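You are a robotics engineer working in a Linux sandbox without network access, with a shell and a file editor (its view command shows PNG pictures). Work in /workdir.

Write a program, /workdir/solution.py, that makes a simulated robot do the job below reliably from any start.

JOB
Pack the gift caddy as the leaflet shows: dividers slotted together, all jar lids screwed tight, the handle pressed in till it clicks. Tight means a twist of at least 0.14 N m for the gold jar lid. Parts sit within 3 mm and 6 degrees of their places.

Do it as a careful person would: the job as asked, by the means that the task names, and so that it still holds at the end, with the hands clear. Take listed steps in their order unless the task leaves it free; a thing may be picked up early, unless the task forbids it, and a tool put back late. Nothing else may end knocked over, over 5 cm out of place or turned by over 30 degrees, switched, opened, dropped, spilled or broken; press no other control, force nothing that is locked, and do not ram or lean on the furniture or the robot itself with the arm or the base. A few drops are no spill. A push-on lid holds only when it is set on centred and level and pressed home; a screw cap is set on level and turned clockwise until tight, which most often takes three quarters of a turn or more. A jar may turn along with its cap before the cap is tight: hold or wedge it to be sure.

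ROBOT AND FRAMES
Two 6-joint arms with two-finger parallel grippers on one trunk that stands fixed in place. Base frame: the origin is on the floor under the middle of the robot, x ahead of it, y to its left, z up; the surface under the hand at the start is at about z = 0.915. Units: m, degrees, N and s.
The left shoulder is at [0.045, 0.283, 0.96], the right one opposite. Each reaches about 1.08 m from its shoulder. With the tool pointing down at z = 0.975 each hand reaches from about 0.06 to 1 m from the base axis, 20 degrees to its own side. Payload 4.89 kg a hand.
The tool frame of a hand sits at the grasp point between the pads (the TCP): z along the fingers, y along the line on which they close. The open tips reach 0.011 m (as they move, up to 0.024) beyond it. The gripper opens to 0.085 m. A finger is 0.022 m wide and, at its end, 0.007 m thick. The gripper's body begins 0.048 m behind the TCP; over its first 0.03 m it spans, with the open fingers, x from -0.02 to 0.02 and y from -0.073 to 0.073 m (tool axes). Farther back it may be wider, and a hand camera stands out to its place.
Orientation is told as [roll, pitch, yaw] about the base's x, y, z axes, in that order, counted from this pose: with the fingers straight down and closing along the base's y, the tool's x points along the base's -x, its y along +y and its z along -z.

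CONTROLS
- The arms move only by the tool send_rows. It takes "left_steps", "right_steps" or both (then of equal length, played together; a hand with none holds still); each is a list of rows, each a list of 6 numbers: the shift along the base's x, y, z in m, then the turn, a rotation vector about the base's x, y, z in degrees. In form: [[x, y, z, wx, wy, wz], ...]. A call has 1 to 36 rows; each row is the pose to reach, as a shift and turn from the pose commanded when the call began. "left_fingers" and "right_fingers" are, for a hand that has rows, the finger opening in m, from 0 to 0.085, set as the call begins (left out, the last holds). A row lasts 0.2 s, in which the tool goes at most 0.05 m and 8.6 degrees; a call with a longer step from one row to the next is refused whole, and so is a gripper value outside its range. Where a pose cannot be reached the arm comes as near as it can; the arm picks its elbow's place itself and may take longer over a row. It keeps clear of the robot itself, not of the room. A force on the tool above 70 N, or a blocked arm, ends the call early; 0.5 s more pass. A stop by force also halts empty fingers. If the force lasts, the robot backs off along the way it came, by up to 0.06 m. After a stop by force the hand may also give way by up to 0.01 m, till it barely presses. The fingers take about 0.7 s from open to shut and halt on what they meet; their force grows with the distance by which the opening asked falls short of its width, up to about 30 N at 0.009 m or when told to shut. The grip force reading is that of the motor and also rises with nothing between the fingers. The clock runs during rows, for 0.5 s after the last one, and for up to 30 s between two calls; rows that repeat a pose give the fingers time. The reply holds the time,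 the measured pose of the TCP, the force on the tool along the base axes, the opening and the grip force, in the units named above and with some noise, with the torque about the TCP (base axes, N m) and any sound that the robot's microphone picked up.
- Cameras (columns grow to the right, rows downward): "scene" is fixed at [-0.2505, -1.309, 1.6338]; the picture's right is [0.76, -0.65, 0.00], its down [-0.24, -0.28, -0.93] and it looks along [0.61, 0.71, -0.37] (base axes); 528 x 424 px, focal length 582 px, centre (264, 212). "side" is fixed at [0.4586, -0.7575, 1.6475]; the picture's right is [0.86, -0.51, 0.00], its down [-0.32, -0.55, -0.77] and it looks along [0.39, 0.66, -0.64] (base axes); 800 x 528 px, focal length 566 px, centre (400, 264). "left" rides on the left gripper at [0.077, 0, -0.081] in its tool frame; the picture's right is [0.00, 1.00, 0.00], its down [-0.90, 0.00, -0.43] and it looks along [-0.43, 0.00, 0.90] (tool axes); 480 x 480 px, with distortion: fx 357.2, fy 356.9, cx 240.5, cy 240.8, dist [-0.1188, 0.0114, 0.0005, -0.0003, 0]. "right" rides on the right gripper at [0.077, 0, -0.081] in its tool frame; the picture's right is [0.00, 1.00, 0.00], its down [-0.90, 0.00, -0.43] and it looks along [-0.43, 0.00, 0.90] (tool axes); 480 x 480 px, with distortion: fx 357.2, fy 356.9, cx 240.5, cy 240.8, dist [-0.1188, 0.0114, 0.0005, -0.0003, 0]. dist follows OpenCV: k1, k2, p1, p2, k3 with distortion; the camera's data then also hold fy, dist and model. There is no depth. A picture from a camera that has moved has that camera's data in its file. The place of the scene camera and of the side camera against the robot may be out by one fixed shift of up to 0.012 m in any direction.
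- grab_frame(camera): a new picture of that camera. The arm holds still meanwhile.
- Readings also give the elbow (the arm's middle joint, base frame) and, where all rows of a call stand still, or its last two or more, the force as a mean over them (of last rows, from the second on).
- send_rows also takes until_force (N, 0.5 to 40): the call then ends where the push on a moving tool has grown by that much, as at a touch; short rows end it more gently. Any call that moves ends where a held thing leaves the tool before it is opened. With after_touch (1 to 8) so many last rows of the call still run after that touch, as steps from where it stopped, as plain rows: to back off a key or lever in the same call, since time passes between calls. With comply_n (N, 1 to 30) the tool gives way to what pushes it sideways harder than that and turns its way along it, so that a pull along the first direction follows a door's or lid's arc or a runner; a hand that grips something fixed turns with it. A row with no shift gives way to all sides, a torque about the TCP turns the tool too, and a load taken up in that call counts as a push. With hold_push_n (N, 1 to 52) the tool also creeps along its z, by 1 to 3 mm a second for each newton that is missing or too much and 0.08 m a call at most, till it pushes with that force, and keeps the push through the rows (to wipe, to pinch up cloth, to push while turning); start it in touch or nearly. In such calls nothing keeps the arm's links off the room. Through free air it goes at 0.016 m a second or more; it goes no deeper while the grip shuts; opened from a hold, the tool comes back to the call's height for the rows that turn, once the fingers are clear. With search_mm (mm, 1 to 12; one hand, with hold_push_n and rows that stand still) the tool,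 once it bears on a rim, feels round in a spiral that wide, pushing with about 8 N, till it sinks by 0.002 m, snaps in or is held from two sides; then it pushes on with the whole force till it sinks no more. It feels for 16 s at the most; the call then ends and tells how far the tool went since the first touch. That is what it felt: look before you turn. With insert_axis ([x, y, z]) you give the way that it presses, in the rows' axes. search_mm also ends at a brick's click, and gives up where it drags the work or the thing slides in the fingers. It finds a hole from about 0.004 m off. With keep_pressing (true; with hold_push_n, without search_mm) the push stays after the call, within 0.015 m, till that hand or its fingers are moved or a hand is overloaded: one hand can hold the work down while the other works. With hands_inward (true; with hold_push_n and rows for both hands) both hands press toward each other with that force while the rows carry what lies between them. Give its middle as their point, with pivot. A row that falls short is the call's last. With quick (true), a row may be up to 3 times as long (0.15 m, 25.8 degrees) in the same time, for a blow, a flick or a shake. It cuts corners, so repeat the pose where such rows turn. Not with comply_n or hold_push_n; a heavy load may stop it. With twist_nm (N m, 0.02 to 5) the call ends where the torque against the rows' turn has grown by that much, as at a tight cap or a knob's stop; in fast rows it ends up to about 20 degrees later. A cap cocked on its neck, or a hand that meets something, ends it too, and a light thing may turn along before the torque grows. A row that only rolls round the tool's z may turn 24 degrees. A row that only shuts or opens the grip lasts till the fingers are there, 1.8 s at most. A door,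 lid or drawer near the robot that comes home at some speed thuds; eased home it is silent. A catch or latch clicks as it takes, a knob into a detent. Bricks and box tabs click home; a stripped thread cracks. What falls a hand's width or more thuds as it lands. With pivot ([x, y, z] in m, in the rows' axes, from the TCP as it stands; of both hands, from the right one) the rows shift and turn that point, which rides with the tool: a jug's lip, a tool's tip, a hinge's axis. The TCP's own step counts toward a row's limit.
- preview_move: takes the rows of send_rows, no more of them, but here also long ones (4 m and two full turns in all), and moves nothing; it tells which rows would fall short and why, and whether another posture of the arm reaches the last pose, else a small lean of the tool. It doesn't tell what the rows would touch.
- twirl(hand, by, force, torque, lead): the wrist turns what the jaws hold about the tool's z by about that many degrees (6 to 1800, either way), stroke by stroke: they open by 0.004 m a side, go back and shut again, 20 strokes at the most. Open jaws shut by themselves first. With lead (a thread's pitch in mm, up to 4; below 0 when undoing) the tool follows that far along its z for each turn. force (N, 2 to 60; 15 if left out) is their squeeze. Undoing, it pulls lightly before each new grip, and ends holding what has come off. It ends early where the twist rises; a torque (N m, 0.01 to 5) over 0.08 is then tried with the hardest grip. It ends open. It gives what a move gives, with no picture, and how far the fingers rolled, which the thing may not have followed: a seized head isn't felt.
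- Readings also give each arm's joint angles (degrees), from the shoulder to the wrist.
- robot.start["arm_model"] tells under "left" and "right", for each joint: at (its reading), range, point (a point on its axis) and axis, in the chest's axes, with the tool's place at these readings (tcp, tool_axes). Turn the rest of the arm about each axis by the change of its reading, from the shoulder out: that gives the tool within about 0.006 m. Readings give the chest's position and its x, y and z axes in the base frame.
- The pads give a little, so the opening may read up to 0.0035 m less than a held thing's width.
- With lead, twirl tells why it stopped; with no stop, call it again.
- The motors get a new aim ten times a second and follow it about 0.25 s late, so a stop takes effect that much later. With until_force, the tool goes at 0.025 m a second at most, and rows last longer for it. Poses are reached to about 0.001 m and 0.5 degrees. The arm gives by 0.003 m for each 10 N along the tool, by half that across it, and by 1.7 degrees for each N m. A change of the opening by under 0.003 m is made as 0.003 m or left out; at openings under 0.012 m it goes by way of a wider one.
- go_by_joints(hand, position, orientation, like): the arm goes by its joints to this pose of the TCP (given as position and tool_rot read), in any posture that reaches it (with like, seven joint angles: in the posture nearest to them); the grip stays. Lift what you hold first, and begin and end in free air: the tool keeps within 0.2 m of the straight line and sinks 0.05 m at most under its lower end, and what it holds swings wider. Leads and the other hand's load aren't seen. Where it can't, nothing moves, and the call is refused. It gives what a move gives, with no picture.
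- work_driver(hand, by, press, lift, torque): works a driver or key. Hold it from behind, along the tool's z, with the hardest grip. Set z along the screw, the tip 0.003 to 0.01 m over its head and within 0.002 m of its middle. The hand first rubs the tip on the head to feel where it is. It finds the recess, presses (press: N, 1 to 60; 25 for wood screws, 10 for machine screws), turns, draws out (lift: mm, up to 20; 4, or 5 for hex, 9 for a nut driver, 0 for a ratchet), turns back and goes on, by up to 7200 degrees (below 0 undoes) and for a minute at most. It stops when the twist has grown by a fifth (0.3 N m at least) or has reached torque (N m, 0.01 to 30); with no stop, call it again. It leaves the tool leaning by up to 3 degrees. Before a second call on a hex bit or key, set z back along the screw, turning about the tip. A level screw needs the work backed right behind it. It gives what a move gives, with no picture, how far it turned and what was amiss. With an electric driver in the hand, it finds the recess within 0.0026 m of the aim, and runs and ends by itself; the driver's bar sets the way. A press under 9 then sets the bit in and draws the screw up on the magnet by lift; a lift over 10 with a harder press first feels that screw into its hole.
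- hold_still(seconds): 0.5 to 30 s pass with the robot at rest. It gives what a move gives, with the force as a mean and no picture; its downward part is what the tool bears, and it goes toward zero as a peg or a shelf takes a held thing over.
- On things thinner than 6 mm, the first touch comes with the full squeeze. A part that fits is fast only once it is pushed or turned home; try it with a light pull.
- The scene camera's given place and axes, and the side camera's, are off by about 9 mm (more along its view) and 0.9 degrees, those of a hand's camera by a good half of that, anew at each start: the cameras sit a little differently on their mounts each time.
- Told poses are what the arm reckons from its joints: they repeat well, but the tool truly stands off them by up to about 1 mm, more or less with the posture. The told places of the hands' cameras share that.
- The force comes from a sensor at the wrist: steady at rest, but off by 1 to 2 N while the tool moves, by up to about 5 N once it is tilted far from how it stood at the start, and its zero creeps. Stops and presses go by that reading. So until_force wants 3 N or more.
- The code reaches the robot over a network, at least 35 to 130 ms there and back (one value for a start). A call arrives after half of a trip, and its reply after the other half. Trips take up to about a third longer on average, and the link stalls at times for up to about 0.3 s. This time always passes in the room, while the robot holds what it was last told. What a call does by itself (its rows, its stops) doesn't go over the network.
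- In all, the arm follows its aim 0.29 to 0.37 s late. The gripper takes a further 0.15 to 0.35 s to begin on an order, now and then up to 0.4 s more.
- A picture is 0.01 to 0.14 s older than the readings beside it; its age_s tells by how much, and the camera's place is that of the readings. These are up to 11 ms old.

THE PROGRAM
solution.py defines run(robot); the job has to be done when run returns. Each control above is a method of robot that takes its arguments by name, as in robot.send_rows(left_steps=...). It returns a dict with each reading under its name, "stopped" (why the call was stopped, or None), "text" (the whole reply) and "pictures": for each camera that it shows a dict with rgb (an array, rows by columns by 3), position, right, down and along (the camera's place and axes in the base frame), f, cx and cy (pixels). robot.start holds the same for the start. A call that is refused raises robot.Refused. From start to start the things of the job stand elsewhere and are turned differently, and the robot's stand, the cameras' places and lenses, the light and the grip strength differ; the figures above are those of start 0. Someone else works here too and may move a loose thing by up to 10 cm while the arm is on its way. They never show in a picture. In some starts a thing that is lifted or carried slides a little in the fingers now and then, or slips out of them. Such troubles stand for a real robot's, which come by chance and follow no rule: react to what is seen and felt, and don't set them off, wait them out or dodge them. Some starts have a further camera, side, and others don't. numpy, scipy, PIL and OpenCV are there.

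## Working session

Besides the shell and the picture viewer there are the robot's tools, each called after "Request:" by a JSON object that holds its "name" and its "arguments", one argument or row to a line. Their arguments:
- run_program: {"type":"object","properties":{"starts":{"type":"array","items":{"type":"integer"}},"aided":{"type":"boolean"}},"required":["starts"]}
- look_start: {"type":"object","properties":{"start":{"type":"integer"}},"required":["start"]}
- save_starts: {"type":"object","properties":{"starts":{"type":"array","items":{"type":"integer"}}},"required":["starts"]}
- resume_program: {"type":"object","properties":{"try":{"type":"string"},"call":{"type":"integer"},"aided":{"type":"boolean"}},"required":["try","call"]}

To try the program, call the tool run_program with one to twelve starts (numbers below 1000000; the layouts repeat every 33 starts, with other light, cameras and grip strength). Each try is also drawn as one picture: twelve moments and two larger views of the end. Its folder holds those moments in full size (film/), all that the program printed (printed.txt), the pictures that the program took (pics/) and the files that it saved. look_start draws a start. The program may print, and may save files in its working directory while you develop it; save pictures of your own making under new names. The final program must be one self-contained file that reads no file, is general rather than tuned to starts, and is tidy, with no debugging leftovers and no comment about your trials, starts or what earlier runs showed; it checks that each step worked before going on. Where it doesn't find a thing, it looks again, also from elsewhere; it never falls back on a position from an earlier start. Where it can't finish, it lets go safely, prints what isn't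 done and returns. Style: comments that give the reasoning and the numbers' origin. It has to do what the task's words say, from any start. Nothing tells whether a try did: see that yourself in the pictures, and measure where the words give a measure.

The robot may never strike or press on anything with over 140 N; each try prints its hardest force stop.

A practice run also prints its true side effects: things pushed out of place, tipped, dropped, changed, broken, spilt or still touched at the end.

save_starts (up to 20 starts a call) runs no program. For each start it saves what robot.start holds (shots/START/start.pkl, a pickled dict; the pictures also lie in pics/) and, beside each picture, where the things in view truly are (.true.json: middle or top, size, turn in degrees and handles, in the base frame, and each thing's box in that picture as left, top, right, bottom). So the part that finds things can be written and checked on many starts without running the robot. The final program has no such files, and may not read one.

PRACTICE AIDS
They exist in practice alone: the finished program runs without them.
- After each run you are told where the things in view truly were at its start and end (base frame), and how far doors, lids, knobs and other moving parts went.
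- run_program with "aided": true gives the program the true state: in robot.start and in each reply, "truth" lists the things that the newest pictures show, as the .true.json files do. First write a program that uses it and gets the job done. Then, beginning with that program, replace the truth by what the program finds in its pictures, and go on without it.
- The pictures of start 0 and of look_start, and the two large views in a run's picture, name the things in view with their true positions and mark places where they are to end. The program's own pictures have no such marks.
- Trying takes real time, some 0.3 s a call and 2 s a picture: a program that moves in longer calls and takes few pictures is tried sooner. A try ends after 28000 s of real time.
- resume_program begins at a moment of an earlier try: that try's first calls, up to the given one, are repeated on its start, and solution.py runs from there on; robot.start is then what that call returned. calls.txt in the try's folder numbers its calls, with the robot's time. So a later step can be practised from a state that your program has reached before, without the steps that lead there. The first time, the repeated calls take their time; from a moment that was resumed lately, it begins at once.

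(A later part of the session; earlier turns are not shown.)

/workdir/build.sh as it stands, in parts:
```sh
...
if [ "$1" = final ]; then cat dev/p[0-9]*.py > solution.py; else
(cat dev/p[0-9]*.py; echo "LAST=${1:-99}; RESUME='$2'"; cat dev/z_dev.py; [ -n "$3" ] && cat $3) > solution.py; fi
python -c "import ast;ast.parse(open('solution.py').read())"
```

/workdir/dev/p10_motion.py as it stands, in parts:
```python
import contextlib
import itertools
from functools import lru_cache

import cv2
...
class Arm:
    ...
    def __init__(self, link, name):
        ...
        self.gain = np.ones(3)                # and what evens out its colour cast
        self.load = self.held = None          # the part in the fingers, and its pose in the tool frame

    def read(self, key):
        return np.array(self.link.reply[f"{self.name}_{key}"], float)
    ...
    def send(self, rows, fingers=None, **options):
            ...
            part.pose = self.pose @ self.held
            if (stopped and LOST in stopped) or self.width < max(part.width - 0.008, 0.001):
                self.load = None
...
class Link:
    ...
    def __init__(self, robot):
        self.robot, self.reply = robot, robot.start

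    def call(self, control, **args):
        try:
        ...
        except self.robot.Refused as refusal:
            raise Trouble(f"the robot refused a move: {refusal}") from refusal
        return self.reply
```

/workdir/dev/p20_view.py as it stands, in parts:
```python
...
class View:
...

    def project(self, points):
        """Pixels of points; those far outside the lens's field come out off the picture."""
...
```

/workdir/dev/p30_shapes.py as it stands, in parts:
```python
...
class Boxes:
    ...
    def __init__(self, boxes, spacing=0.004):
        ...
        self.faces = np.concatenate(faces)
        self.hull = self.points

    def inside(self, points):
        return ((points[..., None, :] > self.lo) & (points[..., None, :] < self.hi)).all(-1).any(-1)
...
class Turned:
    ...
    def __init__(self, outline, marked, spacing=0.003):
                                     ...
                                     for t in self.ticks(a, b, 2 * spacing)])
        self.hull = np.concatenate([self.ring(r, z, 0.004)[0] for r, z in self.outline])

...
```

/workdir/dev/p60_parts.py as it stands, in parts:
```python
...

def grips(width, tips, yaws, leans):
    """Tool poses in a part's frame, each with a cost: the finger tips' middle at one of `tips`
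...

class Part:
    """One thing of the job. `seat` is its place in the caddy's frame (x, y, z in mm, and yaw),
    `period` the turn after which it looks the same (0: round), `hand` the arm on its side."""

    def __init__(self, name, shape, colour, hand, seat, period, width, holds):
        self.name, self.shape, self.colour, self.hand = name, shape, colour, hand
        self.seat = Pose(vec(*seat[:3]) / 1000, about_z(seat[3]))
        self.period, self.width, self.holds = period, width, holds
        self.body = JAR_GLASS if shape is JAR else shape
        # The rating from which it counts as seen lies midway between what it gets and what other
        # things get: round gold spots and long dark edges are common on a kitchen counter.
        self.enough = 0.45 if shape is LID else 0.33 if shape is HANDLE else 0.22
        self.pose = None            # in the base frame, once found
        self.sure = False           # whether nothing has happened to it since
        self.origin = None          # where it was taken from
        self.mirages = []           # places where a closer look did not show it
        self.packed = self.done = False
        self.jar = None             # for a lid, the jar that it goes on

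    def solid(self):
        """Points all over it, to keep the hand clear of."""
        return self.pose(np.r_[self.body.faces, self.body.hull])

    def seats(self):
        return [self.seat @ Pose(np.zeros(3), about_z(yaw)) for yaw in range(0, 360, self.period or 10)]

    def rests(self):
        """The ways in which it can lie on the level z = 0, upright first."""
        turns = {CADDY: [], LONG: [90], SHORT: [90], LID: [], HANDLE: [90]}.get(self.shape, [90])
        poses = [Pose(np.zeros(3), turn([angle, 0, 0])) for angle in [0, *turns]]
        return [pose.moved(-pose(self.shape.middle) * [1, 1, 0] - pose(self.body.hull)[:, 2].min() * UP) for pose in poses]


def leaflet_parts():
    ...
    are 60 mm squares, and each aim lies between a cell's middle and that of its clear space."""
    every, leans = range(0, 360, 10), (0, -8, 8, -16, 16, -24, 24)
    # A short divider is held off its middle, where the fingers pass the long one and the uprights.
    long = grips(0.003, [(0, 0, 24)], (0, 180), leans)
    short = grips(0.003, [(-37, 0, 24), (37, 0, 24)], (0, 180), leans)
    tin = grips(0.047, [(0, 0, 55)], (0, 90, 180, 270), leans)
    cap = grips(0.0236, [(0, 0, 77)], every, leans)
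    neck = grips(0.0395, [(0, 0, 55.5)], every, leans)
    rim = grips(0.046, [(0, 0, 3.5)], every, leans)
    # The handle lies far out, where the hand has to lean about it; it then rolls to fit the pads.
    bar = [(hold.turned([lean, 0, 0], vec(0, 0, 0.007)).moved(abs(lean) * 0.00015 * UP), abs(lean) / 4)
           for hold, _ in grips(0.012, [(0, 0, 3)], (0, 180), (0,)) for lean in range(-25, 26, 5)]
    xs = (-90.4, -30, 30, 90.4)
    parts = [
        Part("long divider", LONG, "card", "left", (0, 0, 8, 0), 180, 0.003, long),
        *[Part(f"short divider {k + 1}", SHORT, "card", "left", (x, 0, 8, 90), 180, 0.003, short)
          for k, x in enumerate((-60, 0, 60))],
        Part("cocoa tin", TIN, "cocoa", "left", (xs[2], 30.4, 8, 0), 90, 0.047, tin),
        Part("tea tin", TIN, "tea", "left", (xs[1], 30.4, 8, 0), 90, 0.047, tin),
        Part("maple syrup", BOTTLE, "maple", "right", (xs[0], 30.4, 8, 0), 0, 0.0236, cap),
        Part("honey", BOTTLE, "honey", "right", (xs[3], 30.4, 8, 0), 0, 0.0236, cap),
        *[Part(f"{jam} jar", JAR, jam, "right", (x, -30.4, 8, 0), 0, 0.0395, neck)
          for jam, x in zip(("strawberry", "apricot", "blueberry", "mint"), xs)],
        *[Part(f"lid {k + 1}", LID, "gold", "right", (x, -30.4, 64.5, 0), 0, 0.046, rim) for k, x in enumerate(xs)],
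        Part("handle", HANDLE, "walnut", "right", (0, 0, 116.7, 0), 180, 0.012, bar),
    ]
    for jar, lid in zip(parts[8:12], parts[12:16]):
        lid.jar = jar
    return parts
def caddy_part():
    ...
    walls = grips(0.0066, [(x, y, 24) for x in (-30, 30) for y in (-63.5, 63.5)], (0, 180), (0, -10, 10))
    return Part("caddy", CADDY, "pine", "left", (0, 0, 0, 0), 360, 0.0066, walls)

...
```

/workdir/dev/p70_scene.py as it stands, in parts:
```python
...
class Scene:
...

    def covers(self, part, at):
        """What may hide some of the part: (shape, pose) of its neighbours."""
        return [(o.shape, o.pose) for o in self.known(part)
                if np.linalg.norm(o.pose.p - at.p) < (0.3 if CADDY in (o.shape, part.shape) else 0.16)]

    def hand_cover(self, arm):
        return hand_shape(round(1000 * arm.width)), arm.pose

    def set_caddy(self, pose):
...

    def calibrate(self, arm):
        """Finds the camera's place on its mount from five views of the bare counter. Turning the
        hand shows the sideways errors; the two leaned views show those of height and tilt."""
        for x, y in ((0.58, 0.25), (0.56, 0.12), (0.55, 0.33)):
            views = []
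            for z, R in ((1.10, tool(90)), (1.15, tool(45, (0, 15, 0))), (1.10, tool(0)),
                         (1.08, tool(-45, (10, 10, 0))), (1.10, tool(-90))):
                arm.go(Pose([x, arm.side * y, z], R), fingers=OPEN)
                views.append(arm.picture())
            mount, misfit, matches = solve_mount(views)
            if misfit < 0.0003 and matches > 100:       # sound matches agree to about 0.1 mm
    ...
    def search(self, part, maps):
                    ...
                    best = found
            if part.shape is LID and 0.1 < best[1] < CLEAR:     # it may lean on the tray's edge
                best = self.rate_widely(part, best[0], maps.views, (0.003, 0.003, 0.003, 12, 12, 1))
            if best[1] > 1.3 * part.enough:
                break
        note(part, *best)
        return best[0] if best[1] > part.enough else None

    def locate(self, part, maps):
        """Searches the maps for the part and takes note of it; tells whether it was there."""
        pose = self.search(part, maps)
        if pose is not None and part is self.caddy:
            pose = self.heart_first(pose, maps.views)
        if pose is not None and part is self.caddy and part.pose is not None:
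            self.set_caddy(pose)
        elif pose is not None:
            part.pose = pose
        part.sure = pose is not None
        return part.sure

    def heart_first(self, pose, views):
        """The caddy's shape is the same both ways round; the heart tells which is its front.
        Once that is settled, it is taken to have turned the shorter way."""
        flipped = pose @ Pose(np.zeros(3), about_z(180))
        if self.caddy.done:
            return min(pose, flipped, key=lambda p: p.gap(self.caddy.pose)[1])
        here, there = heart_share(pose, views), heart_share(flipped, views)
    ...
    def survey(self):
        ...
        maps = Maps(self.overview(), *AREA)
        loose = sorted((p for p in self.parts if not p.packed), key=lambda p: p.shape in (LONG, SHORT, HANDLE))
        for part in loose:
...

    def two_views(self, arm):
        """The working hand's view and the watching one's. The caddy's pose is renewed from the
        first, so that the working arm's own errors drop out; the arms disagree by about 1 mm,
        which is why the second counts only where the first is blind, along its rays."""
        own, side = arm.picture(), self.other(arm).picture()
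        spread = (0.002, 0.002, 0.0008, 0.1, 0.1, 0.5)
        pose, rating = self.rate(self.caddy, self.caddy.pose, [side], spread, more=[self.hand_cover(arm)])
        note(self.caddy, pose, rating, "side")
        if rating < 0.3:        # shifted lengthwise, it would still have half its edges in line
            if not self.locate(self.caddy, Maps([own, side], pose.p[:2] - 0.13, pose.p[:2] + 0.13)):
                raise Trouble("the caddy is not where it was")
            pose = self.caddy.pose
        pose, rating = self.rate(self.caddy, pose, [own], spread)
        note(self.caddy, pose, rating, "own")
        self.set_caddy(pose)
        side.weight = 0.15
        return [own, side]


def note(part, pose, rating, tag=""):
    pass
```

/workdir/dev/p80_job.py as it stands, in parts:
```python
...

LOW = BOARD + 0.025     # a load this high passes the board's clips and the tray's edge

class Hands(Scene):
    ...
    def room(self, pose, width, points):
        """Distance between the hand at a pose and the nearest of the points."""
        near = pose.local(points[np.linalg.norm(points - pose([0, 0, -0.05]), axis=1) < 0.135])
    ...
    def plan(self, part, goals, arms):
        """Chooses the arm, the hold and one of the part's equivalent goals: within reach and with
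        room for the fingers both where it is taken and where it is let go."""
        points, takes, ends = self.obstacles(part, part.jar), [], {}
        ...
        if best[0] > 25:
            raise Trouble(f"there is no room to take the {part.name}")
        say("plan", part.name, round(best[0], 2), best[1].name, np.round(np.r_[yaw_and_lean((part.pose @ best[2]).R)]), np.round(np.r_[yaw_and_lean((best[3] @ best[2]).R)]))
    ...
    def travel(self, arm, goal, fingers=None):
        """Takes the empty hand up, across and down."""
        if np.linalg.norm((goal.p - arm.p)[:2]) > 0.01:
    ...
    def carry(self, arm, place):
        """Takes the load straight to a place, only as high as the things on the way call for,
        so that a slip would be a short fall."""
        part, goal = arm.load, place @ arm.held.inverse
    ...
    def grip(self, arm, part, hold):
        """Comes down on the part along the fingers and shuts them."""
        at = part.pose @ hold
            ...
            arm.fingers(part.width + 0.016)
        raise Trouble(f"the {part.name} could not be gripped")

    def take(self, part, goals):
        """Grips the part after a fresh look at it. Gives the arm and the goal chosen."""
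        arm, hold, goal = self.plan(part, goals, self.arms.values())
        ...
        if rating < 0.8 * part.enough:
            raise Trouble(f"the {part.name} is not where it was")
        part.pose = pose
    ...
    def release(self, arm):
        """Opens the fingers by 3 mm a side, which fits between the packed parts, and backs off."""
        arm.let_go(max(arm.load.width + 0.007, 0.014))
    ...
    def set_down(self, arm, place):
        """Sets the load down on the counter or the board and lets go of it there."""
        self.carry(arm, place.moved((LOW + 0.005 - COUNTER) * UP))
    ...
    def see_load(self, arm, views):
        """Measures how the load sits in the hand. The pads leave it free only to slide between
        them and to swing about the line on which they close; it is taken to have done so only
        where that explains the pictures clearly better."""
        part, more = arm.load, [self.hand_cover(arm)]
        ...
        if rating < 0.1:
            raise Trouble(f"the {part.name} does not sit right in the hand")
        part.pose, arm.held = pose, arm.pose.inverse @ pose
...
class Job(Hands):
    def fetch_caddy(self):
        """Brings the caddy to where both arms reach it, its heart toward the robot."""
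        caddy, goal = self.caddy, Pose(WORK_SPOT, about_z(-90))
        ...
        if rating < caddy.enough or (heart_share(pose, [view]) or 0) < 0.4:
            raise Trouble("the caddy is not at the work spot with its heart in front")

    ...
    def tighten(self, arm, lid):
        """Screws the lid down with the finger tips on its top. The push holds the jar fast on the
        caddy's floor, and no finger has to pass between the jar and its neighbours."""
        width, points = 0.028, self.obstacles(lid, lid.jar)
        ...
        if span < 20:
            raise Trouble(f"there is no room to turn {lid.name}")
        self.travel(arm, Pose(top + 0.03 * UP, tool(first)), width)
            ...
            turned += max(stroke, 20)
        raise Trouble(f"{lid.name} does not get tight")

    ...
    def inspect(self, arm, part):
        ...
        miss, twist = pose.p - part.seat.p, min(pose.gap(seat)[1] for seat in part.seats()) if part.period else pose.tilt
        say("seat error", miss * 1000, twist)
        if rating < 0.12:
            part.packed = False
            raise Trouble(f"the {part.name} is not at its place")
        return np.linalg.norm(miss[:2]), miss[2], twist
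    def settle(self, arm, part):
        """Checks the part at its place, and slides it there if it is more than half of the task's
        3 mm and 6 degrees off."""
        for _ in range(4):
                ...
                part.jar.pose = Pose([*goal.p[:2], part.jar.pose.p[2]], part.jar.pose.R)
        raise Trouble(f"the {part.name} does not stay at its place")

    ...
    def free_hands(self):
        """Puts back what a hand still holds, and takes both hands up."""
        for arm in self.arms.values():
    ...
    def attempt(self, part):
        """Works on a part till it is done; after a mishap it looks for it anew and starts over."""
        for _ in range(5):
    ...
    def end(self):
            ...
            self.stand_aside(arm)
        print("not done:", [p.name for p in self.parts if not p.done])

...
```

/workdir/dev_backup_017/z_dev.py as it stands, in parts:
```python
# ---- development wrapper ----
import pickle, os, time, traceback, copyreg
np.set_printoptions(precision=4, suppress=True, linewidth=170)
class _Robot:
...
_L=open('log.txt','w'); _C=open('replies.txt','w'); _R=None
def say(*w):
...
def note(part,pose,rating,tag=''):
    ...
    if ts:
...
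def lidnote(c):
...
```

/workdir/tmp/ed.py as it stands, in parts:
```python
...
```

```bash
cd /workdir; cp -r dev dev_backup_019; cd tmp; cat > e5.py <<'E'
from ed import *
# ---- motion
sub('p10_motion.py','import itertools\n','import itertools\nfrom collections import namedtuple\n',
'''        self.load = self.held = None          # the part in the fingers, and its pose in the tool frame
''','''        self.load = self.held = None          # the part in the fingers, and its pose in the tool frame
        self.gripped = 0.0                    # the opening at which they met it
''',
'self.width < max(part.width - 0.008, 0.001):','self.width < max(self.gripped - 0.006, 0.001):',
'''        self.robot, self.reply = robot, robot.start
''','''        self.robot, self.reply = robot, robot.start
        self.clicks = 0
''',
'''from refusal
        return self.reply''','''from refusal
        self.clicks += "click" in self.reply["text"]
        return self.reply''')
sub('p30_shapes.py','''        self.hull = self.points

''','''        self.hull = np.array([corner for box in boxes for corner in itertools.product(*box.reshape(3, 2))])

''')
# ---- parts
between('p60_parts.py','def grips(','class Part:','''Hold = namedtuple("Hold", "pose width cost")       # the tool in the part's frame, and the width gripped


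def grips(width, tips, yaws, leans, cost=0.0, beyond=0.0):
    """Holds with the finger tips' middle at one of `tips` (mm) or so far beyond it, the hand
    turned by a yaw and leaned about the line on which the fingers close."""
    found = []
    for tip, yaw, lean in itertools.product(tips, yaws, leans):
        R = tool(yaw) @ turn([0, lean, 0])
        found.append(Hold(Pose(vec(*tip) / 1000 + R[:, 2] * (beyond - tip_reach(width)), R), width, cost + abs(lean) / 8))
    return found


def slanted(width, height, yaws):
    """Holds across a body with the hand at about 45 degrees to it. They work whether it lies or stands."""
    return [hold for beyond, cost in ((0.012, -5), (0.007, -4))
            for hold in grips(width, [(0, 0, height)], yaws, (-50, -42, 42, 50), cost, beyond)]


''')
between('p60_parts.py','class Part:','    def seats(','''class Part:
    """One thing of the job. `seat` is its place in the caddy's frame (x, y, z in mm, and yaw),
    `period` the turn after which it looks the same (0: round), `hand` the arm on its side;
    `holds` serve when it stands, `rescues` when it has fallen over."""

    def __init__(self, name, shape, colour, hand, seat, period, holds, rescues=()):
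        self.name, self.shape, self.colour, self.hand = name, shape, colour, hand
        self.seat = Pose(vec(*seat[:3]) / 1000, about_z(seat[3]))
        self.period, self.holds, self.rescues = period, holds, rescues
        self.body = JAR_GLASS if shape is JAR else shape
        self.slim = shape in (LONG, SHORT, HANDLE)
        # The rating from which it counts as seen lies midway between what it gets and what other
        # things get: round gold spots and long dark edges are common on a kitchen counter.
        self.enough = 0.45 if shape is LID else 0.33 if shape is HANDLE else 0.22
        self.pose = None            # in the base frame, once found
        self.sure = False           # whether nothing has happened to it since
        self.origin = None          # where it was taken from
        self.mirages = []           # places where a closer look did not show it
        self.blocked = []           # places where the hand's body met something on the way to it
        self.packed = self.done = False
        self.jar = None             # for a lid: the jar that it goes on,
        self.turned = 0.0           # how far it has been screwed down,
        self.tight = False          # and whether that was to the end

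    def solid(self):
        """Points all over it, to keep the hand clear of."""
        return self.pose(np.r_[self.body.faces, self.body.points])

    def lowest(self, pose):
        return pose(self.body.hull)[:, 2].min()

''')
sub('p60_parts.py','pose(self.body.hull)[:, 2].min() * UP) for pose','self.lowest(pose) * UP) for pose')
sub('p30_shapes.py','''        self.hull = np.concatenate([self.ring''','''        self.points = self.hull = np.concatenate([self.ring''')
between('p60_parts.py','    every, leans =','    for jar, lid in','''    every, leans = range(0, 360, 10), (0, -8, 8, -16, 16, -24, 24)
    long = [hold for x in (0, -40, 40, -80, 80) for hold in grips(0.003, [(x, 0, 24)], (0, 180), leans, abs(x) / 40)]
    # A short divider is held off its middle, where the fingers pass the long one and the uprights.
    short = grips(0.003, [(-37, 0, 24), (37, 0, 24)], (0, 180), leans)
    tin = grips(0.047, [(0, 0, 55)], every[::9], leans), slanted(0.044, 42, every[::9])
    bottle = grips(0.0236, [(0, 0, 77)], every, leans), slanted(0.0456, 38, every)
    jar = grips(0.0395, [(0, 0, 55.5)], every, leans), slanted(0.047, 35, every)
    rim = grips(0.046, [(0, 0, 3.5)], every, leans)
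    # The handle lies far out, where the hand has to lean about it; it then rolls to fit the pads.
    bar = [Hold(hold.pose.turned([lean, 0, 0], vec(0, 0, 0.007)).moved(abs(lean) * 0.00015 * UP), hold.width, abs(lean) / 4)
           for hold in grips(0.012, [(0, 0, 3)], (0, 180), (0,)) for lean in range(-25, 26, 5)]
    xs = (-90.4, -30, 30, 90.4)
    parts = [
        Part("long divider", LONG, "card", "left", (0, 0, 8, 0), 180, long),
        *[Part(f"short divider {k + 1}", SHORT, "card", "left", (x, 0, 8, 90), 180, short)
          for k, x in enumerate((-60, 0, 60))],
        Part("cocoa tin", TIN, "cocoa", "left", (xs[2], 30.4, 8, 0), 90, *tin),
        Part("tea tin", TIN, "tea", "left", (xs[1], 30.4, 8, 0), 90, *tin),
        Part("maple syrup", BOTTLE, "maple", "right", (xs[0], 30.4, 8, 0), 0, *bottle),
        Part("honey", BOTTLE, "honey", "right", (xs[3], 30.4, 8, 0), 0, *bottle),
        *[Part(f"{jam} jar", JAR, jam, "right", (x, -30.4, 8, 0), 0, *jar)
          for jam, x in zip(("strawberry", "apricot", "blueberry", "mint"), xs)],
        *[Part(f"lid {k + 1}", LID, "gold", "right", (x, -30.4, 64.5, 0), 0, rim) for k, x in enumerate(xs)],
        Part("handle", HANDLE, "walnut", "right", (0, 0, 116.7, 0), 180, bar),
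    ]
''')
sub('p60_parts.py','''    for jar, lid in zip(parts[8:12], parts[12:16]):
        lid.jar = jar''','''    for lid, lid.jar in zip(parts[12:16], parts[8:12]):
        pass''')
sub('p60_parts.py','''    for lid, lid.jar in zip(parts[12:16], parts[8:12]):
        pass''','''    for under, lid in zip(parts[8:12], parts[12:16]):
        lid.jar = under''','360, 0.0066, walls)','360, walls)')
# ---- scene
between('p70_scene.py','    def covers(','    def hand_cover','''    def covers(self, part, at):
        """What may hide some of the part at a pose: (shape, pose) of its neighbours and its contents."""
        others = [(o.shape, at @ part.pose.inverse @ o.pose if part is self.caddy and o.packed else o.pose)
                  for o in self.known(part)]
        return [(shape, pose) for shape, pose in others
                if np.linalg.norm(pose.p - at.p) < (0.3 if CADDY in (shape, part.shape) else 0.16)]

''')
between('p70_scene.py','    def calibrate(','            mount, misfit','''    def calibrate(self, arm):
        """Finds the camera's place on its mount from five views of the bare counter. Turning the
        hand shows the sideways errors, shifting it that of the height, leaning it those of tilt."""
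        for x, y in ((0.58, 0.25), (0.56, 0.12), (0.55, 0.33)):
            views = []
            for dx, dy, z, R in ((0, 0, 1.10, tool(90)), (0, -0.06, 1.09, tool(0)), (0, 0.06, 1.09, tool(0)),
                                 (-0.06, 0, 1.09, tool(0, (0, -20, 0))), (0, 0, 1.10, tool(-90))):
                arm.go(Pose([x + dx, arm.side * y + dy, z], R), fingers=OPEN)
                views.append(arm.picture())
''')
between('p70_scene.py','            if part.shape is LID and 0.1','    def locate(','''            if part.shape is LID and 0.1 < best[1] < CLEAR:     # it may lean on the tray's edge
                best = self.rate_widely(part, best[0], maps.views, (0.003, 0.003, 0.003, 12, 12, 1))
            if best[1] > 1.3 * part.enough:
                break
        if best[0] is not None:
            best = self.grounded(part, best[0], maps.views)
        note(part, *best)
        return best[0] if best[1] > part.enough else None

    def grounded(self, part, pose, views):
        """Refits a part with what the pictures tell least well taken as known: what is nearly level
        is level (leaning on a 9 mm edge tips a lid by 11 degrees or more), and stands on the counter
        or the board. Heights come out up to 4 mm too low, seldom too high."""
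        if part.slim:
            pose = lengthwise(part.shape, pose, views, self.covers(part, pose), 0.04)
        top = max([*pose.R.T, *-pose.R.T], key=lambda axis: axis[2])
        if top[2] > np.cos(np.radians(7)):
            pose = pose.turned(np.degrees(np.cross(top, UP)), pose(part.shape.middle))
            low = part.lowest(pose)
            if low < BOARD + 0.005:
                pose = pose.moved(((COUNTER if low < COUNTER + 0.003 else BOARD) - low) * UP)
                return self.rate(part, pose, views, (0.002, 0.002, 0.0001, 0.02, 0.02, 1), (3, 2, 2))
        return self.rate(part, pose, views, (0.002, 0.002, 0.002, 2, 2, 2), (3, 2, 2))

''')
sub('p70_scene.py','key=lambda p: p.shape in (LONG, SHORT, HANDLE))','key=lambda p: p.slim)')
between('p70_scene.py','    def two_views(','def note(','''    def two_views(self, arm):
        """The working hand's view and the watching one's. The caddy's pose is renewed from the
        first, so that the working arm's own errors drop out. The arms disagree by about 1 mm, so
        the second camera is moved to where it sees the caddy at that pose too."""
        own, side = arm.picture(), self.other(arm).picture()
        spread, more = (0.002, 0.002, 0.0008, 0.1, 0.1, 0.5), [self.hand_cover(arm)]
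        for searched in (False, True):
            seen, side_rating = self.rate_widely(self.caddy, self.caddy.pose, [side], spread, more, tries=0)
            pose, own_rating = self.rate_widely(self.caddy, seen, [own], spread, tries=0)
            note(self.caddy, seen, side_rating, "side")
            note(self.caddy, pose, own_rating, "own")
            if max(side_rating, own_rating) > (0.2 if searched else 0.33):
                break       # shifted lengthwise, it would still have half its edges in line
            if searched or not self.locate(self.caddy, Maps([own, side], pose.p[:2] - 0.13, pose.p[:2] + 0.13)):
                self.caddy.sure = False
                raise Trouble("the caddy is not where it was")
        self.set_caddy(pose if own_rating > 0.25 else seen)
        if side_rating > 0.25:
            side.move(self.caddy.pose @ seen.inverse)
        side.weight = 0.5
        return [own, side]


''')
sub('p20_view.py','''    def project(self, points):''','''    def move(self, by):
        self.p, self.axes = by(self.p), by.R @ self.axes

    def project(self, points):''')
E
python e5.py; cat > ../dev/p80_hands.py <<'E'


# ---------------------------------------------------------------------------------------------
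# Taking, carrying and setting down
# ---------------------------------------------------------------------------------------------

LOW = BOARD + 0.025     # a load this high passes the board's clips and the tray's edge
WRIST = vec(0, 0, -0.08)                # the widest part of the hand, in the tool frame


class Hands(Scene):
    def obstacles(self, *but):
        return np.concatenate([np.zeros((0, 3))] + [o.solid() for o in self.known() if o not in but])

    def room(self, pose, width, points):
        """Distance between the hand at a pose and the nearest of the points."""
        near = pose.local(points[np.linalg.norm(points - pose([0, 0, -0.05]), axis=1) < 0.135])
        return hand_shape(round(1000 * width)).distance(near).min() if len(near) else 1.0

    def crowding(self, pose, width, points, floor):
        """A cost that starts where less than 6 mm are left round the hand, or 2 mm under it."""
        under = pose(hand_shape(round(1000 * width)).hull)[:, 2].min() - floor
        return (max(0.006 - min(self.room(pose, width, points), under + 0.004), 0) / 0.002) ** 2

    def plan(self, part, holds, goals, arms):
        """Chooses the arm, the hold and one of the part's equivalent goals: within reach and with
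        room for the fingers both where it is taken and where it is let go."""
        points, takes, ends = self.obstacles(part, part.jar), [], {}
        for arm, hold in itertools.product(arms, holds):
            at = part.pose @ hold.pose
            if at.R[2, 2] < -0.5 and arm.reaches(at) and arm.reaches(at.moved(0.025 * UP)):
                shy = sum(12 * np.exp(-np.sum((at(WRIST) - p) ** 2) / 0.05 ** 2) for p in part.blocked)
                awkward = (arm.posture(at)[1] / 100) ** 2 + (5 * at.R[2, 1]) ** 2 + 3 * (arm.name != part.hand)
                takes.append((hold.cost + shy + awkward, arm, hold))
        best = np.inf, None, None, None
        for cost, arm, hold in sorted(takes, key=lambda take: take[0]):
            if cost < best[0]:
                cost += self.crowding(part.pose @ hold.pose, hold.width + 0.016, points, part.lowest(part.pose))
            for goal in goals if cost < best[0] else ():
                at = goal @ hold.pose
                key = arm.name, *np.round(at.p, 3), *np.round(at.R.ravel(), 2)     # round parts repeat them
                if key not in ends:
                    reached = arm.reaches(at) and arm.reaches(at.moved(0.1 * UP))
                    ends[key] = ((arm.posture(at)[1] / 130) ** 2 + self.crowding(at, hold.width + 0.006, points, COUNTER)
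                                 if reached else np.inf)
                best = min(best, (cost + ends[key], arm, hold, goal), key=lambda b: b[0])
        if best[0] > 30:
            raise Trouble(f"there is no room to take the {part.name}")
        say("plan", part.name, round(best[0], 2), best[1].name, np.round(np.r_[yaw_and_lean((part.pose @ best[2].pose).R)]), np.round(np.r_[yaw_and_lean((best[3] @ best[2].pose).R)]))
        return best[1:]

    def travel(self, arm, goal, fingers=None):
        """Takes the empty hand up, across and down."""
        if np.linalg.norm((goal.p - arm.p)[:2]) > 0.01 or arm.aim.gap(goal)[1] > 10:
            self.rise(arm)
            arm.go(arm.within_reach(goal.moved(max(OVER_ALL - goal.p[2], 0) * UP)), fingers=fingers)
        if arm.aim.gap(goal)[0] > 0.001 or arm.aim.gap(goal)[1] > 1:
            arm.go(goal, fingers=fingers)

    def carry(self, arm, place):
        """Takes the load straight to a place, only as high as the things on the way call for,
        so that a slip would be a short fall."""
        part, goal = arm.load, place @ arm.held.inverse
        points = self.obstacles(part)

        def raised(pose, z):
            return arm.within_reach(Pose([*pose.p[:2], z], pose.R))

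        def clear(pose):
            at = pose @ arm.held
            near = at.local(points[np.linalg.norm(points - at(part.body.middle), axis=1) < part.body.radius + 0.02])
            return (part.lowest(at) > LOW and min([1.0, *part.body.distance(near)]) > 0.012
                    and self.room(pose, arm.gripped, points) > 0.008)

        # It turns only after a third of the way, clear of what stands behind the parts.
        corners, z = [arm.aim], arm.aim.p[2]
        third, end = arm.aim.moved((goal.p - arm.aim.p) * [1, 1, 0] / 3), Pose([*goal.p[:2], z], goal.R)
        for pose in [arm.aim, *arm.line(arm.aim, third, step=0.025), *arm.line(third, end, step=0.025)]:
            last = z
            while not clear(raised(pose, z)) and z < OVER_ALL + 0.08:
                z += 0.005
            if z > last:
                corners.append(raised(corners[-1], z))
            corners.append(raised(pose, z))
        corners.append(goal)
        poses = []
        for a, b in zip(corners, corners[1:]):
            upright = np.linalg.norm((a.p - b.p)[:2]) < 1e-4 and abs(a.p[2] - b.p[2]) > 1e-4
            poses += arm.line(a, b, step=0.012) if upright or a.gap(b)[1] > 8 or a.gap(b)[0] > 0.04 else [b]
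        arm.arrive(goal, arm.follow(poses))

    def grip(self, arm, part, hold):
        """Comes down on the part along the fingers and shuts them."""
        at = part.pose @ hold.pose
        arm.fingers(hold.width + 0.016)
        short = arm.feel(at.moved(-0.025 * at.R[:, 2]), 0.02, 5)
        if short is not None or (arm.feel(at, 0.004) or 0) > 0.002:      # the tips may touch the board
            part.blocked.append(at(WRIST))
            raise Trouble(f"the way to the {part.name} is blocked")
        arm.gripped = arm.fingers(max(hold.width - 0.012, 0))     # 9 mm short gives the full squeeze
        say("grip", part.name, arm.gripped, "t", self.link.reply["t"])
        if not max(hold.width - 0.0045, 0.0012) < arm.gripped < hold.width + 0.003:
            arm.fingers(hold.width + 0.016)
            raise Trouble(f"the {part.name} could not be gripped")
        arm.load, arm.held, part.origin = part, arm.pose.inverse @ part.pose, part.pose
        # The pads draw the part into their middle and square to them.
        square = hold.pose.inverse
        if part.shape is HANDLE:
            square = Pose(square.p * [1, 0, 1], tool(yaw_and_lean(hold.pose.R)[0]).T)
        arm.held = square.moved((arm.held.p - square.p) * [0, 0, 1])

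    def take(self, part, holds, goals):
        """Grips the part after a fresh look at it. Gives the arm and the goal chosen."""
        arm, hold, goal = self.plan(part, holds, goals, self.arms.values())
        self.watch(self.other(arm), goal.p)
        at = part.pose @ hold.pose
        over = at.moved(max(0.1, OVER_ALL - 0.025 - at.p[2]) * UP)
        self.travel(arm, arm.within_reach(over.moved(-0.025 * at.R[:, 2] * [1, 1, 0])), OPEN)
        views = [arm.picture()]
        # One view tells height and tilt poorly, so these are kept unless the part leans on something.
        rise, tilt = (0.0002, 0.05) if np.abs(part.pose.R[2]).max() > 0.9995 else (0.002, 3)
        pose, rating = self.rate_widely(part, part.pose, views, (0.003, 0.003, rise, tilt, tilt, 2), tries=8)
        note(part, pose, rating, "hover")
        if rating < 0.8 * part.enough:
            raise Trouble(f"the {part.name} is not where it was")
        if part.slim:
            pose = pose.moved((part.pose.p - pose.p) @ pose.R[:, 0] * pose.R[:, 0])     # nor does it show its ends well
        part.pose = pose
        self.grip(arm, part, hold)
        part.mirages, part.blocked, part.packed = [], [], False
        return arm, goal

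    def release(self, arm):
        """Opens the fingers by 3 mm a side, which fits between the packed parts, and backs off."""
        arm.let_go(max(arm.gripped + 0.007, 0.014))
        arm.go(arm.pose.moved(-0.025 * arm.R[:, 2]), step=0.01)

    def set_down(self, arm, place):
        """Sets the load down on the counter or the board and lets go of it there."""
        self.carry(arm, place.moved((LOW + 0.005 - COUNTER) * UP))
        goal = place @ arm.held.inverse
        if arm.feel(goal.moved(0.006 * UP), 0.005) is None:
            arm.feel(goal.moved(-0.012 * UP), 0.0015)
        self.release(arm)
        self.rise(arm)

    def see_load(self, arm, views):
        """Measures how the load sits in the hand. The pads leave it free only to slide between
        them and to swing about the line on which they close. The pictures tell that to about
        2 mm and 2.5 degrees (1 degree for a long part), so less than that counts as nothing."""
        part, more = arm.load, [self.hand_cover(arm)]
        pads = Pose(arm.pose([0, 0, tip_reach(arm.width) - 0.007]), arm.R)
        pose, rating = self.rate_widely(part, part.pose, views, (0.001, 0.0003, 0.005, 0.1, 6, 0.1), more, pads, 12)
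        if part.slim:
            pose = lengthwise(part.shape, pose, views, self.covers(part, pose) + more, 0.012)
        if rating < 0.12:
            raise Trouble(f"the {part.name} does not sit right in the hand")
        change = pose @ part.pose.inverse
        (x, _, z), swing = pads.local(change(pads.p)), rotvec(change.R) @ arm.R[:, 1]
        say("held", part.name, f"r={rating:.2f}", np.round([1000 * x, 1000 * z, swing], 1))
        if abs(swing) > (1.3 if part.slim else 3.5) or np.hypot(x, z) > 0.003:
            part.pose = varied(part.pose, pads, vec(x, 0, z, 0, swing, 0))
        elif part.slim:
            part.pose = varied(part.pose, pads, vec(x, 0, z, 0, 0, 0))
        note(part, part.pose, rating, "held")
        arm.held = arm.pose.inverse @ part.pose

    def free_spot(self, part):
        """The nearest place on the bare strip of counter in front of the parts with room all round."""
        points = self.obstacles(part)
        spots = [vec(x, side * y, COUNTER) for x in (0.56, 0.62) for y in (0.26, 0.32, 0.38) for side in (-1, 1)]
        return min(spots, key=lambda spot: np.linalg.norm(spot - part.pose.p)
                   + 10 * max(0.1 - np.linalg.norm(points - spot, axis=1).min(), 0))

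    def stand_up(self, part):
        """Sets a part that has fallen over back on its foot."""
        spot = self.free_spot(part)
        arm, goal = self.take(part, part.rescues, [Pose(spot, about_z(yaw)) for yaw in range(0, 360, 10)])
        self.set_down(arm, goal)
        part.pose = Pose([*part.pose.p[:2], COUNTER], about_z(part.pose.yaw))
E
rm ../dev/p80_job.py; cat > ../dev/p90_job.py <<'E'


# ---------------------------------------------------------------------------------------------
# The job
# ---------------------------------------------------------------------------------------------

WORK_SPOT = vec(0.585, 0.03, COUNTER)   # where both arms reach all of the caddy with the hand upright


class Job(Hands):
    def fetch_caddy(self):
        """Brings the caddy to where both arms reach it, its heart toward the robot."""
        caddy, goal = self.caddy, Pose(WORK_SPOT, about_z(-90))
        arm, _ = self.take(caddy, caddy.holds, [goal])
        hold = arm.held.inverse
        arm.go(arm.pose.moved(0.02 * UP), step=0.01)
        # It is turned only once it is well clear of the leaflet and the parts.
        arm.go(Pose(WORK_SPOT + 0.02 * UP, caddy.pose.R) @ hold, step=0.02)
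        arm.go(goal.moved(0.02 * UP) @ hold)
        arm.feel(goal.moved(-0.002 * UP) @ hold, 0.002, 6)
        self.release(arm)
        self.rise(arm)
        view = self.other(arm).picture()
        caddy.pose, rating = self.rate_widely(caddy, goal, [view], (0.005, 0.005, 0.001, 0.1, 0.1, 3), [self.hand_cover(arm)], tries=6)
        note(caddy, caddy.pose, rating, "placed")
        if rating < caddy.enough or (heart_share(caddy.pose, [view]) or 0) < 0.4:
            raise Trouble("the caddy is not at the work spot with its heart in front")

    def line_up(self, arm, seat, wait):
        """Takes the load to where it waits over its seat, and corrects for how it and the caddy
        are seen there. Gives the pose of the tool with the load seated."""
        part = arm.load
        for _ in range(3):
            place = self.caddy.pose @ seat @ wait
            self.watch(self.other(arm), place.p)
            if np.linalg.norm((part.pose.p - place.p)[:2]) > 0.02:
                self.carry(arm, place)
            else:
                arm.go(place @ arm.held.inverse, step=0.01)
            self.see_load(arm, self.two_views(arm))
            miss, twist = part.pose.gap(self.caddy.pose @ seat @ wait)
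            if miss < 0.005 and twist < 3:
                break
        arm.go(self.caddy.pose @ seat @ wait @ arm.held.inverse)
        return self.caddy.pose @ seat @ arm.held.inverse

    def lower(self, arm, home, slack, force):
        """Feels the load down to its seat, and tells whether it got there. Where it stops on an
        edge more than `slack` short of that, it is tried again 1.5 mm to each side."""
        x, y, _ = 0.0015 * (home @ arm.held).R.T
        for shift in (0 * x, x, -x, y, -y):
            aim = home.moved(shift)
            if shift.any():
                arm.go(arm.aim.moved(0.004 * UP))
            arm.go(Pose([*aim.p[:2], arm.aim.p[2]], aim.R))
            if arm.p[2] < aim.p[2] + slack + 0.006 or arm.feel(aim.moved((slack + 0.003) * UP), 0.003, force) is None:
                arm.feel(aim.moved(-0.006 * UP), 0.001, force)
            say("down", (arm.p - home.p) * 1000, arm.force)
            if arm.p[2] - home.p[2] < slack:
                return True
        return False

    def put(self, part):
        """Takes a part to its seat and leaves it there. Gives the arm that did it."""
        # How high it waits (the caddy's rim is 42 mm over its floor, a fork 18 mm deep), how far
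        # short of its seat it may stop, and the push that tells. A lid caught on its jar's rim
        # stays 6 mm up; the handle meets its catches 5 mm up; the dividers rub in their slots.
        height, slack, force = {LID: (0.025, 0.004, 4), HANDLE: (0.03, 0.009, 5), LONG: (0.056, 0.004, 7),
                                SHORT: (0.056, 0.004, 7)}.get(part.shape, (0.056, 0.005, 4))
        shift = (self.caddy.pose.local(part.jar.pose.p) - part.jar.seat.p) * [1, 1, 0] if part.jar else 0
        arm, goal = self.take(part, part.holds, [self.caddy.pose @ seat.moved(shift) for seat in part.seats()])
        seat = self.caddy.pose.inverse @ goal
        for _ in range(3):
            # The long divider has only 1 mm to spare between the uprights, so it comes in askew.
            home = self.line_up(arm, seat, Pose(height * UP, about_z(35 if part.shape is LONG else 0)))
            if part.shape is LONG:
                arm.go(home.moved(0.05 * UP).turned([0, 0, 13], self.caddy.pose.p))
                say("slew", arm.path(home.moved(0.047 * UP), sweep_step=1.5, until_force=5))
            if self.lower(arm, home, slack, force):
                if part.shape in (LID, HANDLE):
                    arm.press(10)       # sets it level
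                    say("first", (arm.p - home.p) * 1000, arm.force, arm.torque)
                self.release(arm)
                part.pose, part.packed = self.caddy.pose @ seat, True
                return arm
            arm.go(Pose([*arm.aim.p[:2], home.p[2] + height], arm.aim.R), step=0.005)
        raise Trouble(f"the {part.name} does not go down to its place")

    def tighten(self, arm, lid):
        """Screws the lid down with the finger tips on its top. The push holds the jar fast on the
        caddy's floor, and no finger has to pass between the jar and its neighbours."""
        width, points = 0.028, self.obstacles(lid, lid.jar)
        top = vec(*lid.pose.p[:2], (self.caddy.pose @ lid.seat).p[2] + LID.height + tip_reach(width))
        free = [yaw for yaw in range(-120, 121, 10) if arm.reaches(Pose(top, tool(yaw)))
                and self.room(Pose(top, tool(yaw)), width, points) > 0.004]
        span, first = max(((next(n for n in range(0, 110, 10) if yaw - n - 10 not in free or n == 100), yaw)
                           for yaw in free), default=(0, 0))
        if span < 20:
            raise Trouble(f"there is no room to turn {lid.name}")
        start = Pose(top, tool(first))
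        self.travel(arm, start.moved(0.03 * UP), width)
        for _ in range(int(700 / span) + 3):
            arm.go(start.moved(0.009 * UP), fingers=width)
            if arm.feel(start.moved(-0.007 * UP), 0.001) is None or arm.p[2] > top[2] + 0.0048:
                lid.packed = lid.turned > 0
                raise Trouble(f"{lid.name} does not sit on its jar")
            say("touch", (arm.p - top) * 1000)
            # The thread starts under a light push. The jar's foot holds about 0.009 N m for each
            # newton of push, and 0.2 N m is asked for, to be well over the task's 0.14.
            force = 14 if lid.turned < 140 else 32 if lid.turned < 420 else 45
            stopped = arm.press(force, span, twist_nm=0.2)
            stroke = first - yaw_and_lean(arm.R)[0]
            lid.turned += stroke
            say("stroke", (arm.p - top) * 1000, stroke, arm.force, arm.width)
            if stopped and stroke < 10 and lid.turned < 140:        # cocked: back till it falls into its thread
                arm.press(6, -span)
                lid.turned = 0.0
            arm.go(arm.pose.moved(0.008 * UP), step=0.004)
            if stopped and stroke < 10 and lid.turned:              # a fresh stroke gets nowhere
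                lid.tight = True
                return
        raise Trouble(f"{lid.name} does not get tight")

    def press_home(self, arm, handle):
        """Presses on the middle of the handle with shut fingers, harder each time, till it is in."""
        yaws = sorted((self.caddy.pose.yaw + k for k in (0, 180)), key=lambda yaw: abs(wrap(yaw - yaw_and_lean(arm.R)[0])))
        top = Pose(self.caddy.pose(handle.seat.p + 0.014 * UP) + tip_reach(0) * UP, tool(yaws[0]))
        self.travel(arm, top.moved(0.03 * UP), 0)
        if arm.feel(top.moved(-0.004 * UP), 0.001) is None or arm.p[2] > top.p[2] + 0.009:
            handle.packed = False
            raise Trouble("the handle does not lie in its forks")
        say("top", (arm.p - top.p) * 1000, arm.force)
        for force in (20, 35, 50):
            arm.press(force)
            say("pressed", force, (arm.p - top.p) * 1000, arm.force, self.link.clicks)
        arm.go(arm.pose.moved(0.02 * UP), step=0.004)

    def inspect(self, arm, part):
        """Looks at a packed part from nearly straight above. That it is down on the floor has been
        felt; what the picture tells well is its place across the floor and its turn."""
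        # The camera, 77 mm beside the fingers, looks toward the caddy's middle to see most of it.
        outward = self.caddy.pose.R[:, 0] * (part.seat.p[0] if abs(part.seat.p[0]) > 0.05 else -arm.R[:, 0] @ -self.caddy.pose.R[:, 0])
        R = tool(bearing(-outward))
        self.watch(self.other(arm), part.pose.p)
        self.travel(arm, Pose([*(part.pose.p - 0.045 * R[:, 0])[:2], max(OVER_ALL, part.pose.p[2] + 0.12)], R), OPEN)
        own, _ = self.two_views(arm)
        pose, rating = self.rate_widely(part, part.pose, [own], (0.003, 0.003, 0.001, 0.1, 0.1, 3), tries=8)
        note(part, pose, rating, "packed")
        if rating < 0.2:
            part.packed = part.turned > 0
            raise Trouble(f"the {part.name} is not at its place")
        part.pose = Pose([*pose.p[:2], (self.caddy.pose @ part.seat).p[2]], about_z(pose.yaw))

    def settle(self, arm, part):
        """Checks the part at its place, and slides it there if it is more than half of the task's
        3 mm and 6 degrees off. The slots and forks leave the long parts no such play."""
        for _ in range(4):
            self.inspect(arm, part)
            goal = min((self.caddy.pose @ seat for seat in part.seats()), key=lambda seat: seat.gap(part.pose)[1])
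            goal = Pose(goal.p, goal.R if part.period else part.pose.R)
            miss, twist = part.pose.gap(goal)
            say("seat error", (part.pose.p - goal.p) * 1000, twist)
            if part.slim or (miss < 0.0015 and twist < 3):
                return
            _, hold, _ = self.plan(part, part.holds, [goal], [arm])
            self.travel(arm, (part.pose @ hold.pose).moved(0.04 * UP))
            self.grip(arm, part, hold)
            arm.go(goal @ hold.pose, step=0.001)
            self.release(arm)
            if part.jar:
                part.jar.pose = Pose([*goal.p[:2], part.jar.pose.p[2]], part.jar.pose.R)
        raise Trouble(f"the {part.name} does not stay at its place")

    def work_on(self, part):
        if not self.caddy.sure:
            self.find(self.caddy)
        if not (part.sure or part.packed):
            self.find(part)
        if part is self.caddy:
            return self.fetch_caddy()
        if part.pose.tilt > 35:
            self.stand_up(part)
        arm = self.arms["right"] if part.packed else self.put(part)
        if part.shape is LID and not part.tight:
            self.inspect(arm, part)
            self.tighten(arm, part)
        if part.shape is HANDLE:
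            self.press_home(arm, part)
        return self.settle(arm, part)

    def free_hands(self):
        """Puts back what a hand still holds, and takes both hands up."""
        for arm in self.arms.values():
            with contextlib.suppress(Trouble):
                if arm.load and arm.load.packed:
                    self.release(arm)
                elif arm.load:
                    self.set_down(arm, arm.load.origin)
            with contextlib.suppress(Trouble):
                if arm.load:
                    arm.feel(arm.pose.moved(-0.2 * UP), 0.004)
                    self.release(arm)
            with contextlib.suppress(Trouble):
                if arm.p[2] < OVER_ALL - 0.002:
                    arm.fingers(arm.width + 0.007)
                    self.rise(arm)

    def attempt(self, part):
        """Works on a part till it is done; after a mishap it looks for it anew and starts over."""
        part.done = False
        if part is not self.caddy and not (self.caddy.done and (part.jar is None or part.jar.done)):
            return
        for _ in range(6):
            try:
                self.work_on(part)
                part.done = True
                return
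            except Trouble as trouble:
                say("TROUBLE", trouble, part.pose.p if part.pose else None, "t", self.link.reply["t"])
                self.free_hands()
                part.sure = False
        say("GIVEUP", part.name)

    def begin(self):
        for arm in self.arms.values():
            self.calibrate(arm)
        self.survey()

    def end(self):
        for arm in self.arms.values():
            self.stand_aside(arm)
        print("not done:", [p.name for p in self.parts if not p.done])

    def steps(self):
        *contents, handle = self.parts
        again = [part for part in contents[:-1] if part.shape in (TIN, BOTTLE, LID)]
        return [self.begin, *[lambda part=part: self.attempt(part) for part in [self.caddy, *contents, *again, handle]], self.end]


def say(*words):
    pass


def run(robot):
    for step in Job(robot).steps():
        step()
E
cd ..; grep -o 'heard.*' runs/0*/replies.txt | cut -d: -f2- | sort | uniq -c | head; sed -n 1,22p runs/018_start4/replies.txt
```

```text
      1 heard: thud
#1 send_rows {'left_steps': 18, 'left_fingers': 0.085}
t: 4.3
left_position: [0.58, 0.2501, 1.1002]
left_tool_rot: [-0.1, 0.2, 90.1]
left_wrist_force: [0.0, -0.1, 0.2]
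left_ft_torque: [0.01, 0.0, 0.01]
left_width: 0.0851
left_gripper_force: 0.0
left_joint angles: [3.8, 5.4, 0.0, 90.7, 96.2, 89.8, 93.9]
left_elbow: [0.099, 0.41, 1.3829]
right_position: [0.5194, -0.2124, 1.2031]
right_tool_rot: [0.0, 0.0, 0.0]
right_wrist_force: [-0.1, -0.2, 0.6]
right_ft_torque: [0.03, -0.01, -0.01]
right_width: 0.0851
right_gripper_force: 0.0
right_joint angles: [8.9, -0.2, 0.0, 81.4, 81.2, 90.0, 9.0]
right_elbow: [0.0571, -0.4127, 1.3849]
left joints allow a turn about the tool's z of: [270.0, -80.0]
chest position: [-0.0001, -0.0001, 0.96]
chest axes: [[1.0, 0.0, 0.0], [0.0, 1.0, 0.0], [0.0, 0.0, 1.0]]
#2 grab_frame {'camera': 'left'}
```

```bash
cd /workdir/tmp; cat > e6.py <<'E'
from ed import *
sub('p90_job.py','''            if stopped and stroke < 10 and lid.turned < 140:        # cocked: back till it falls into its thread
                arm.press(6, -span)
                lid.turned = 0.0
''','','if stopped and stroke < 10 and lid.turned:              # a','if stopped and stroke < 10 and lid.turned > 140:        # a',
'''        outward = self.caddy.pose.R[:, 0] * (part.seat.p[0] if abs(part.seat.p[0]) > 0.05 else -arm.R[:, 0] @ -self.caddy.pose.R[:, 0])
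        R = tool(bearing(-outward))
''','''        outward = part.seat.p[0] if abs(part.seat.p[0]) > 0.05 else arm.R[:, 0] @ self.caddy.pose.R[:, 0]
        R = tool(self.caddy.pose.yaw + (180 if outward > 0 else 0))
''')
sub('p80_hands.py','part.mirages, part.blocked, part.packed = [], [], False','part.mirages, part.blocked = [], []')
sub('z_dev.py',"""def say(*w):
""","""_T=[0]
def say(*w):
    if w[0]=='TROUBLE':
        _T[0]+=1
        if _T[0]>MAXT: _L.write('ABORT '+str(w)+'\\n'); _L.flush(); raise RuntimeError('too many troubles')
""","('pose','packed','done','label','sure')","('pose','packed','done','turned','tight','sure')","import pickle, os,","MAXT=7\nimport pickle, os,")
E
python e6.py; cd ..; ./build.sh 99; python -m pyflakes solution.py 2>/dev/null | head
```

```text
(no output)
```

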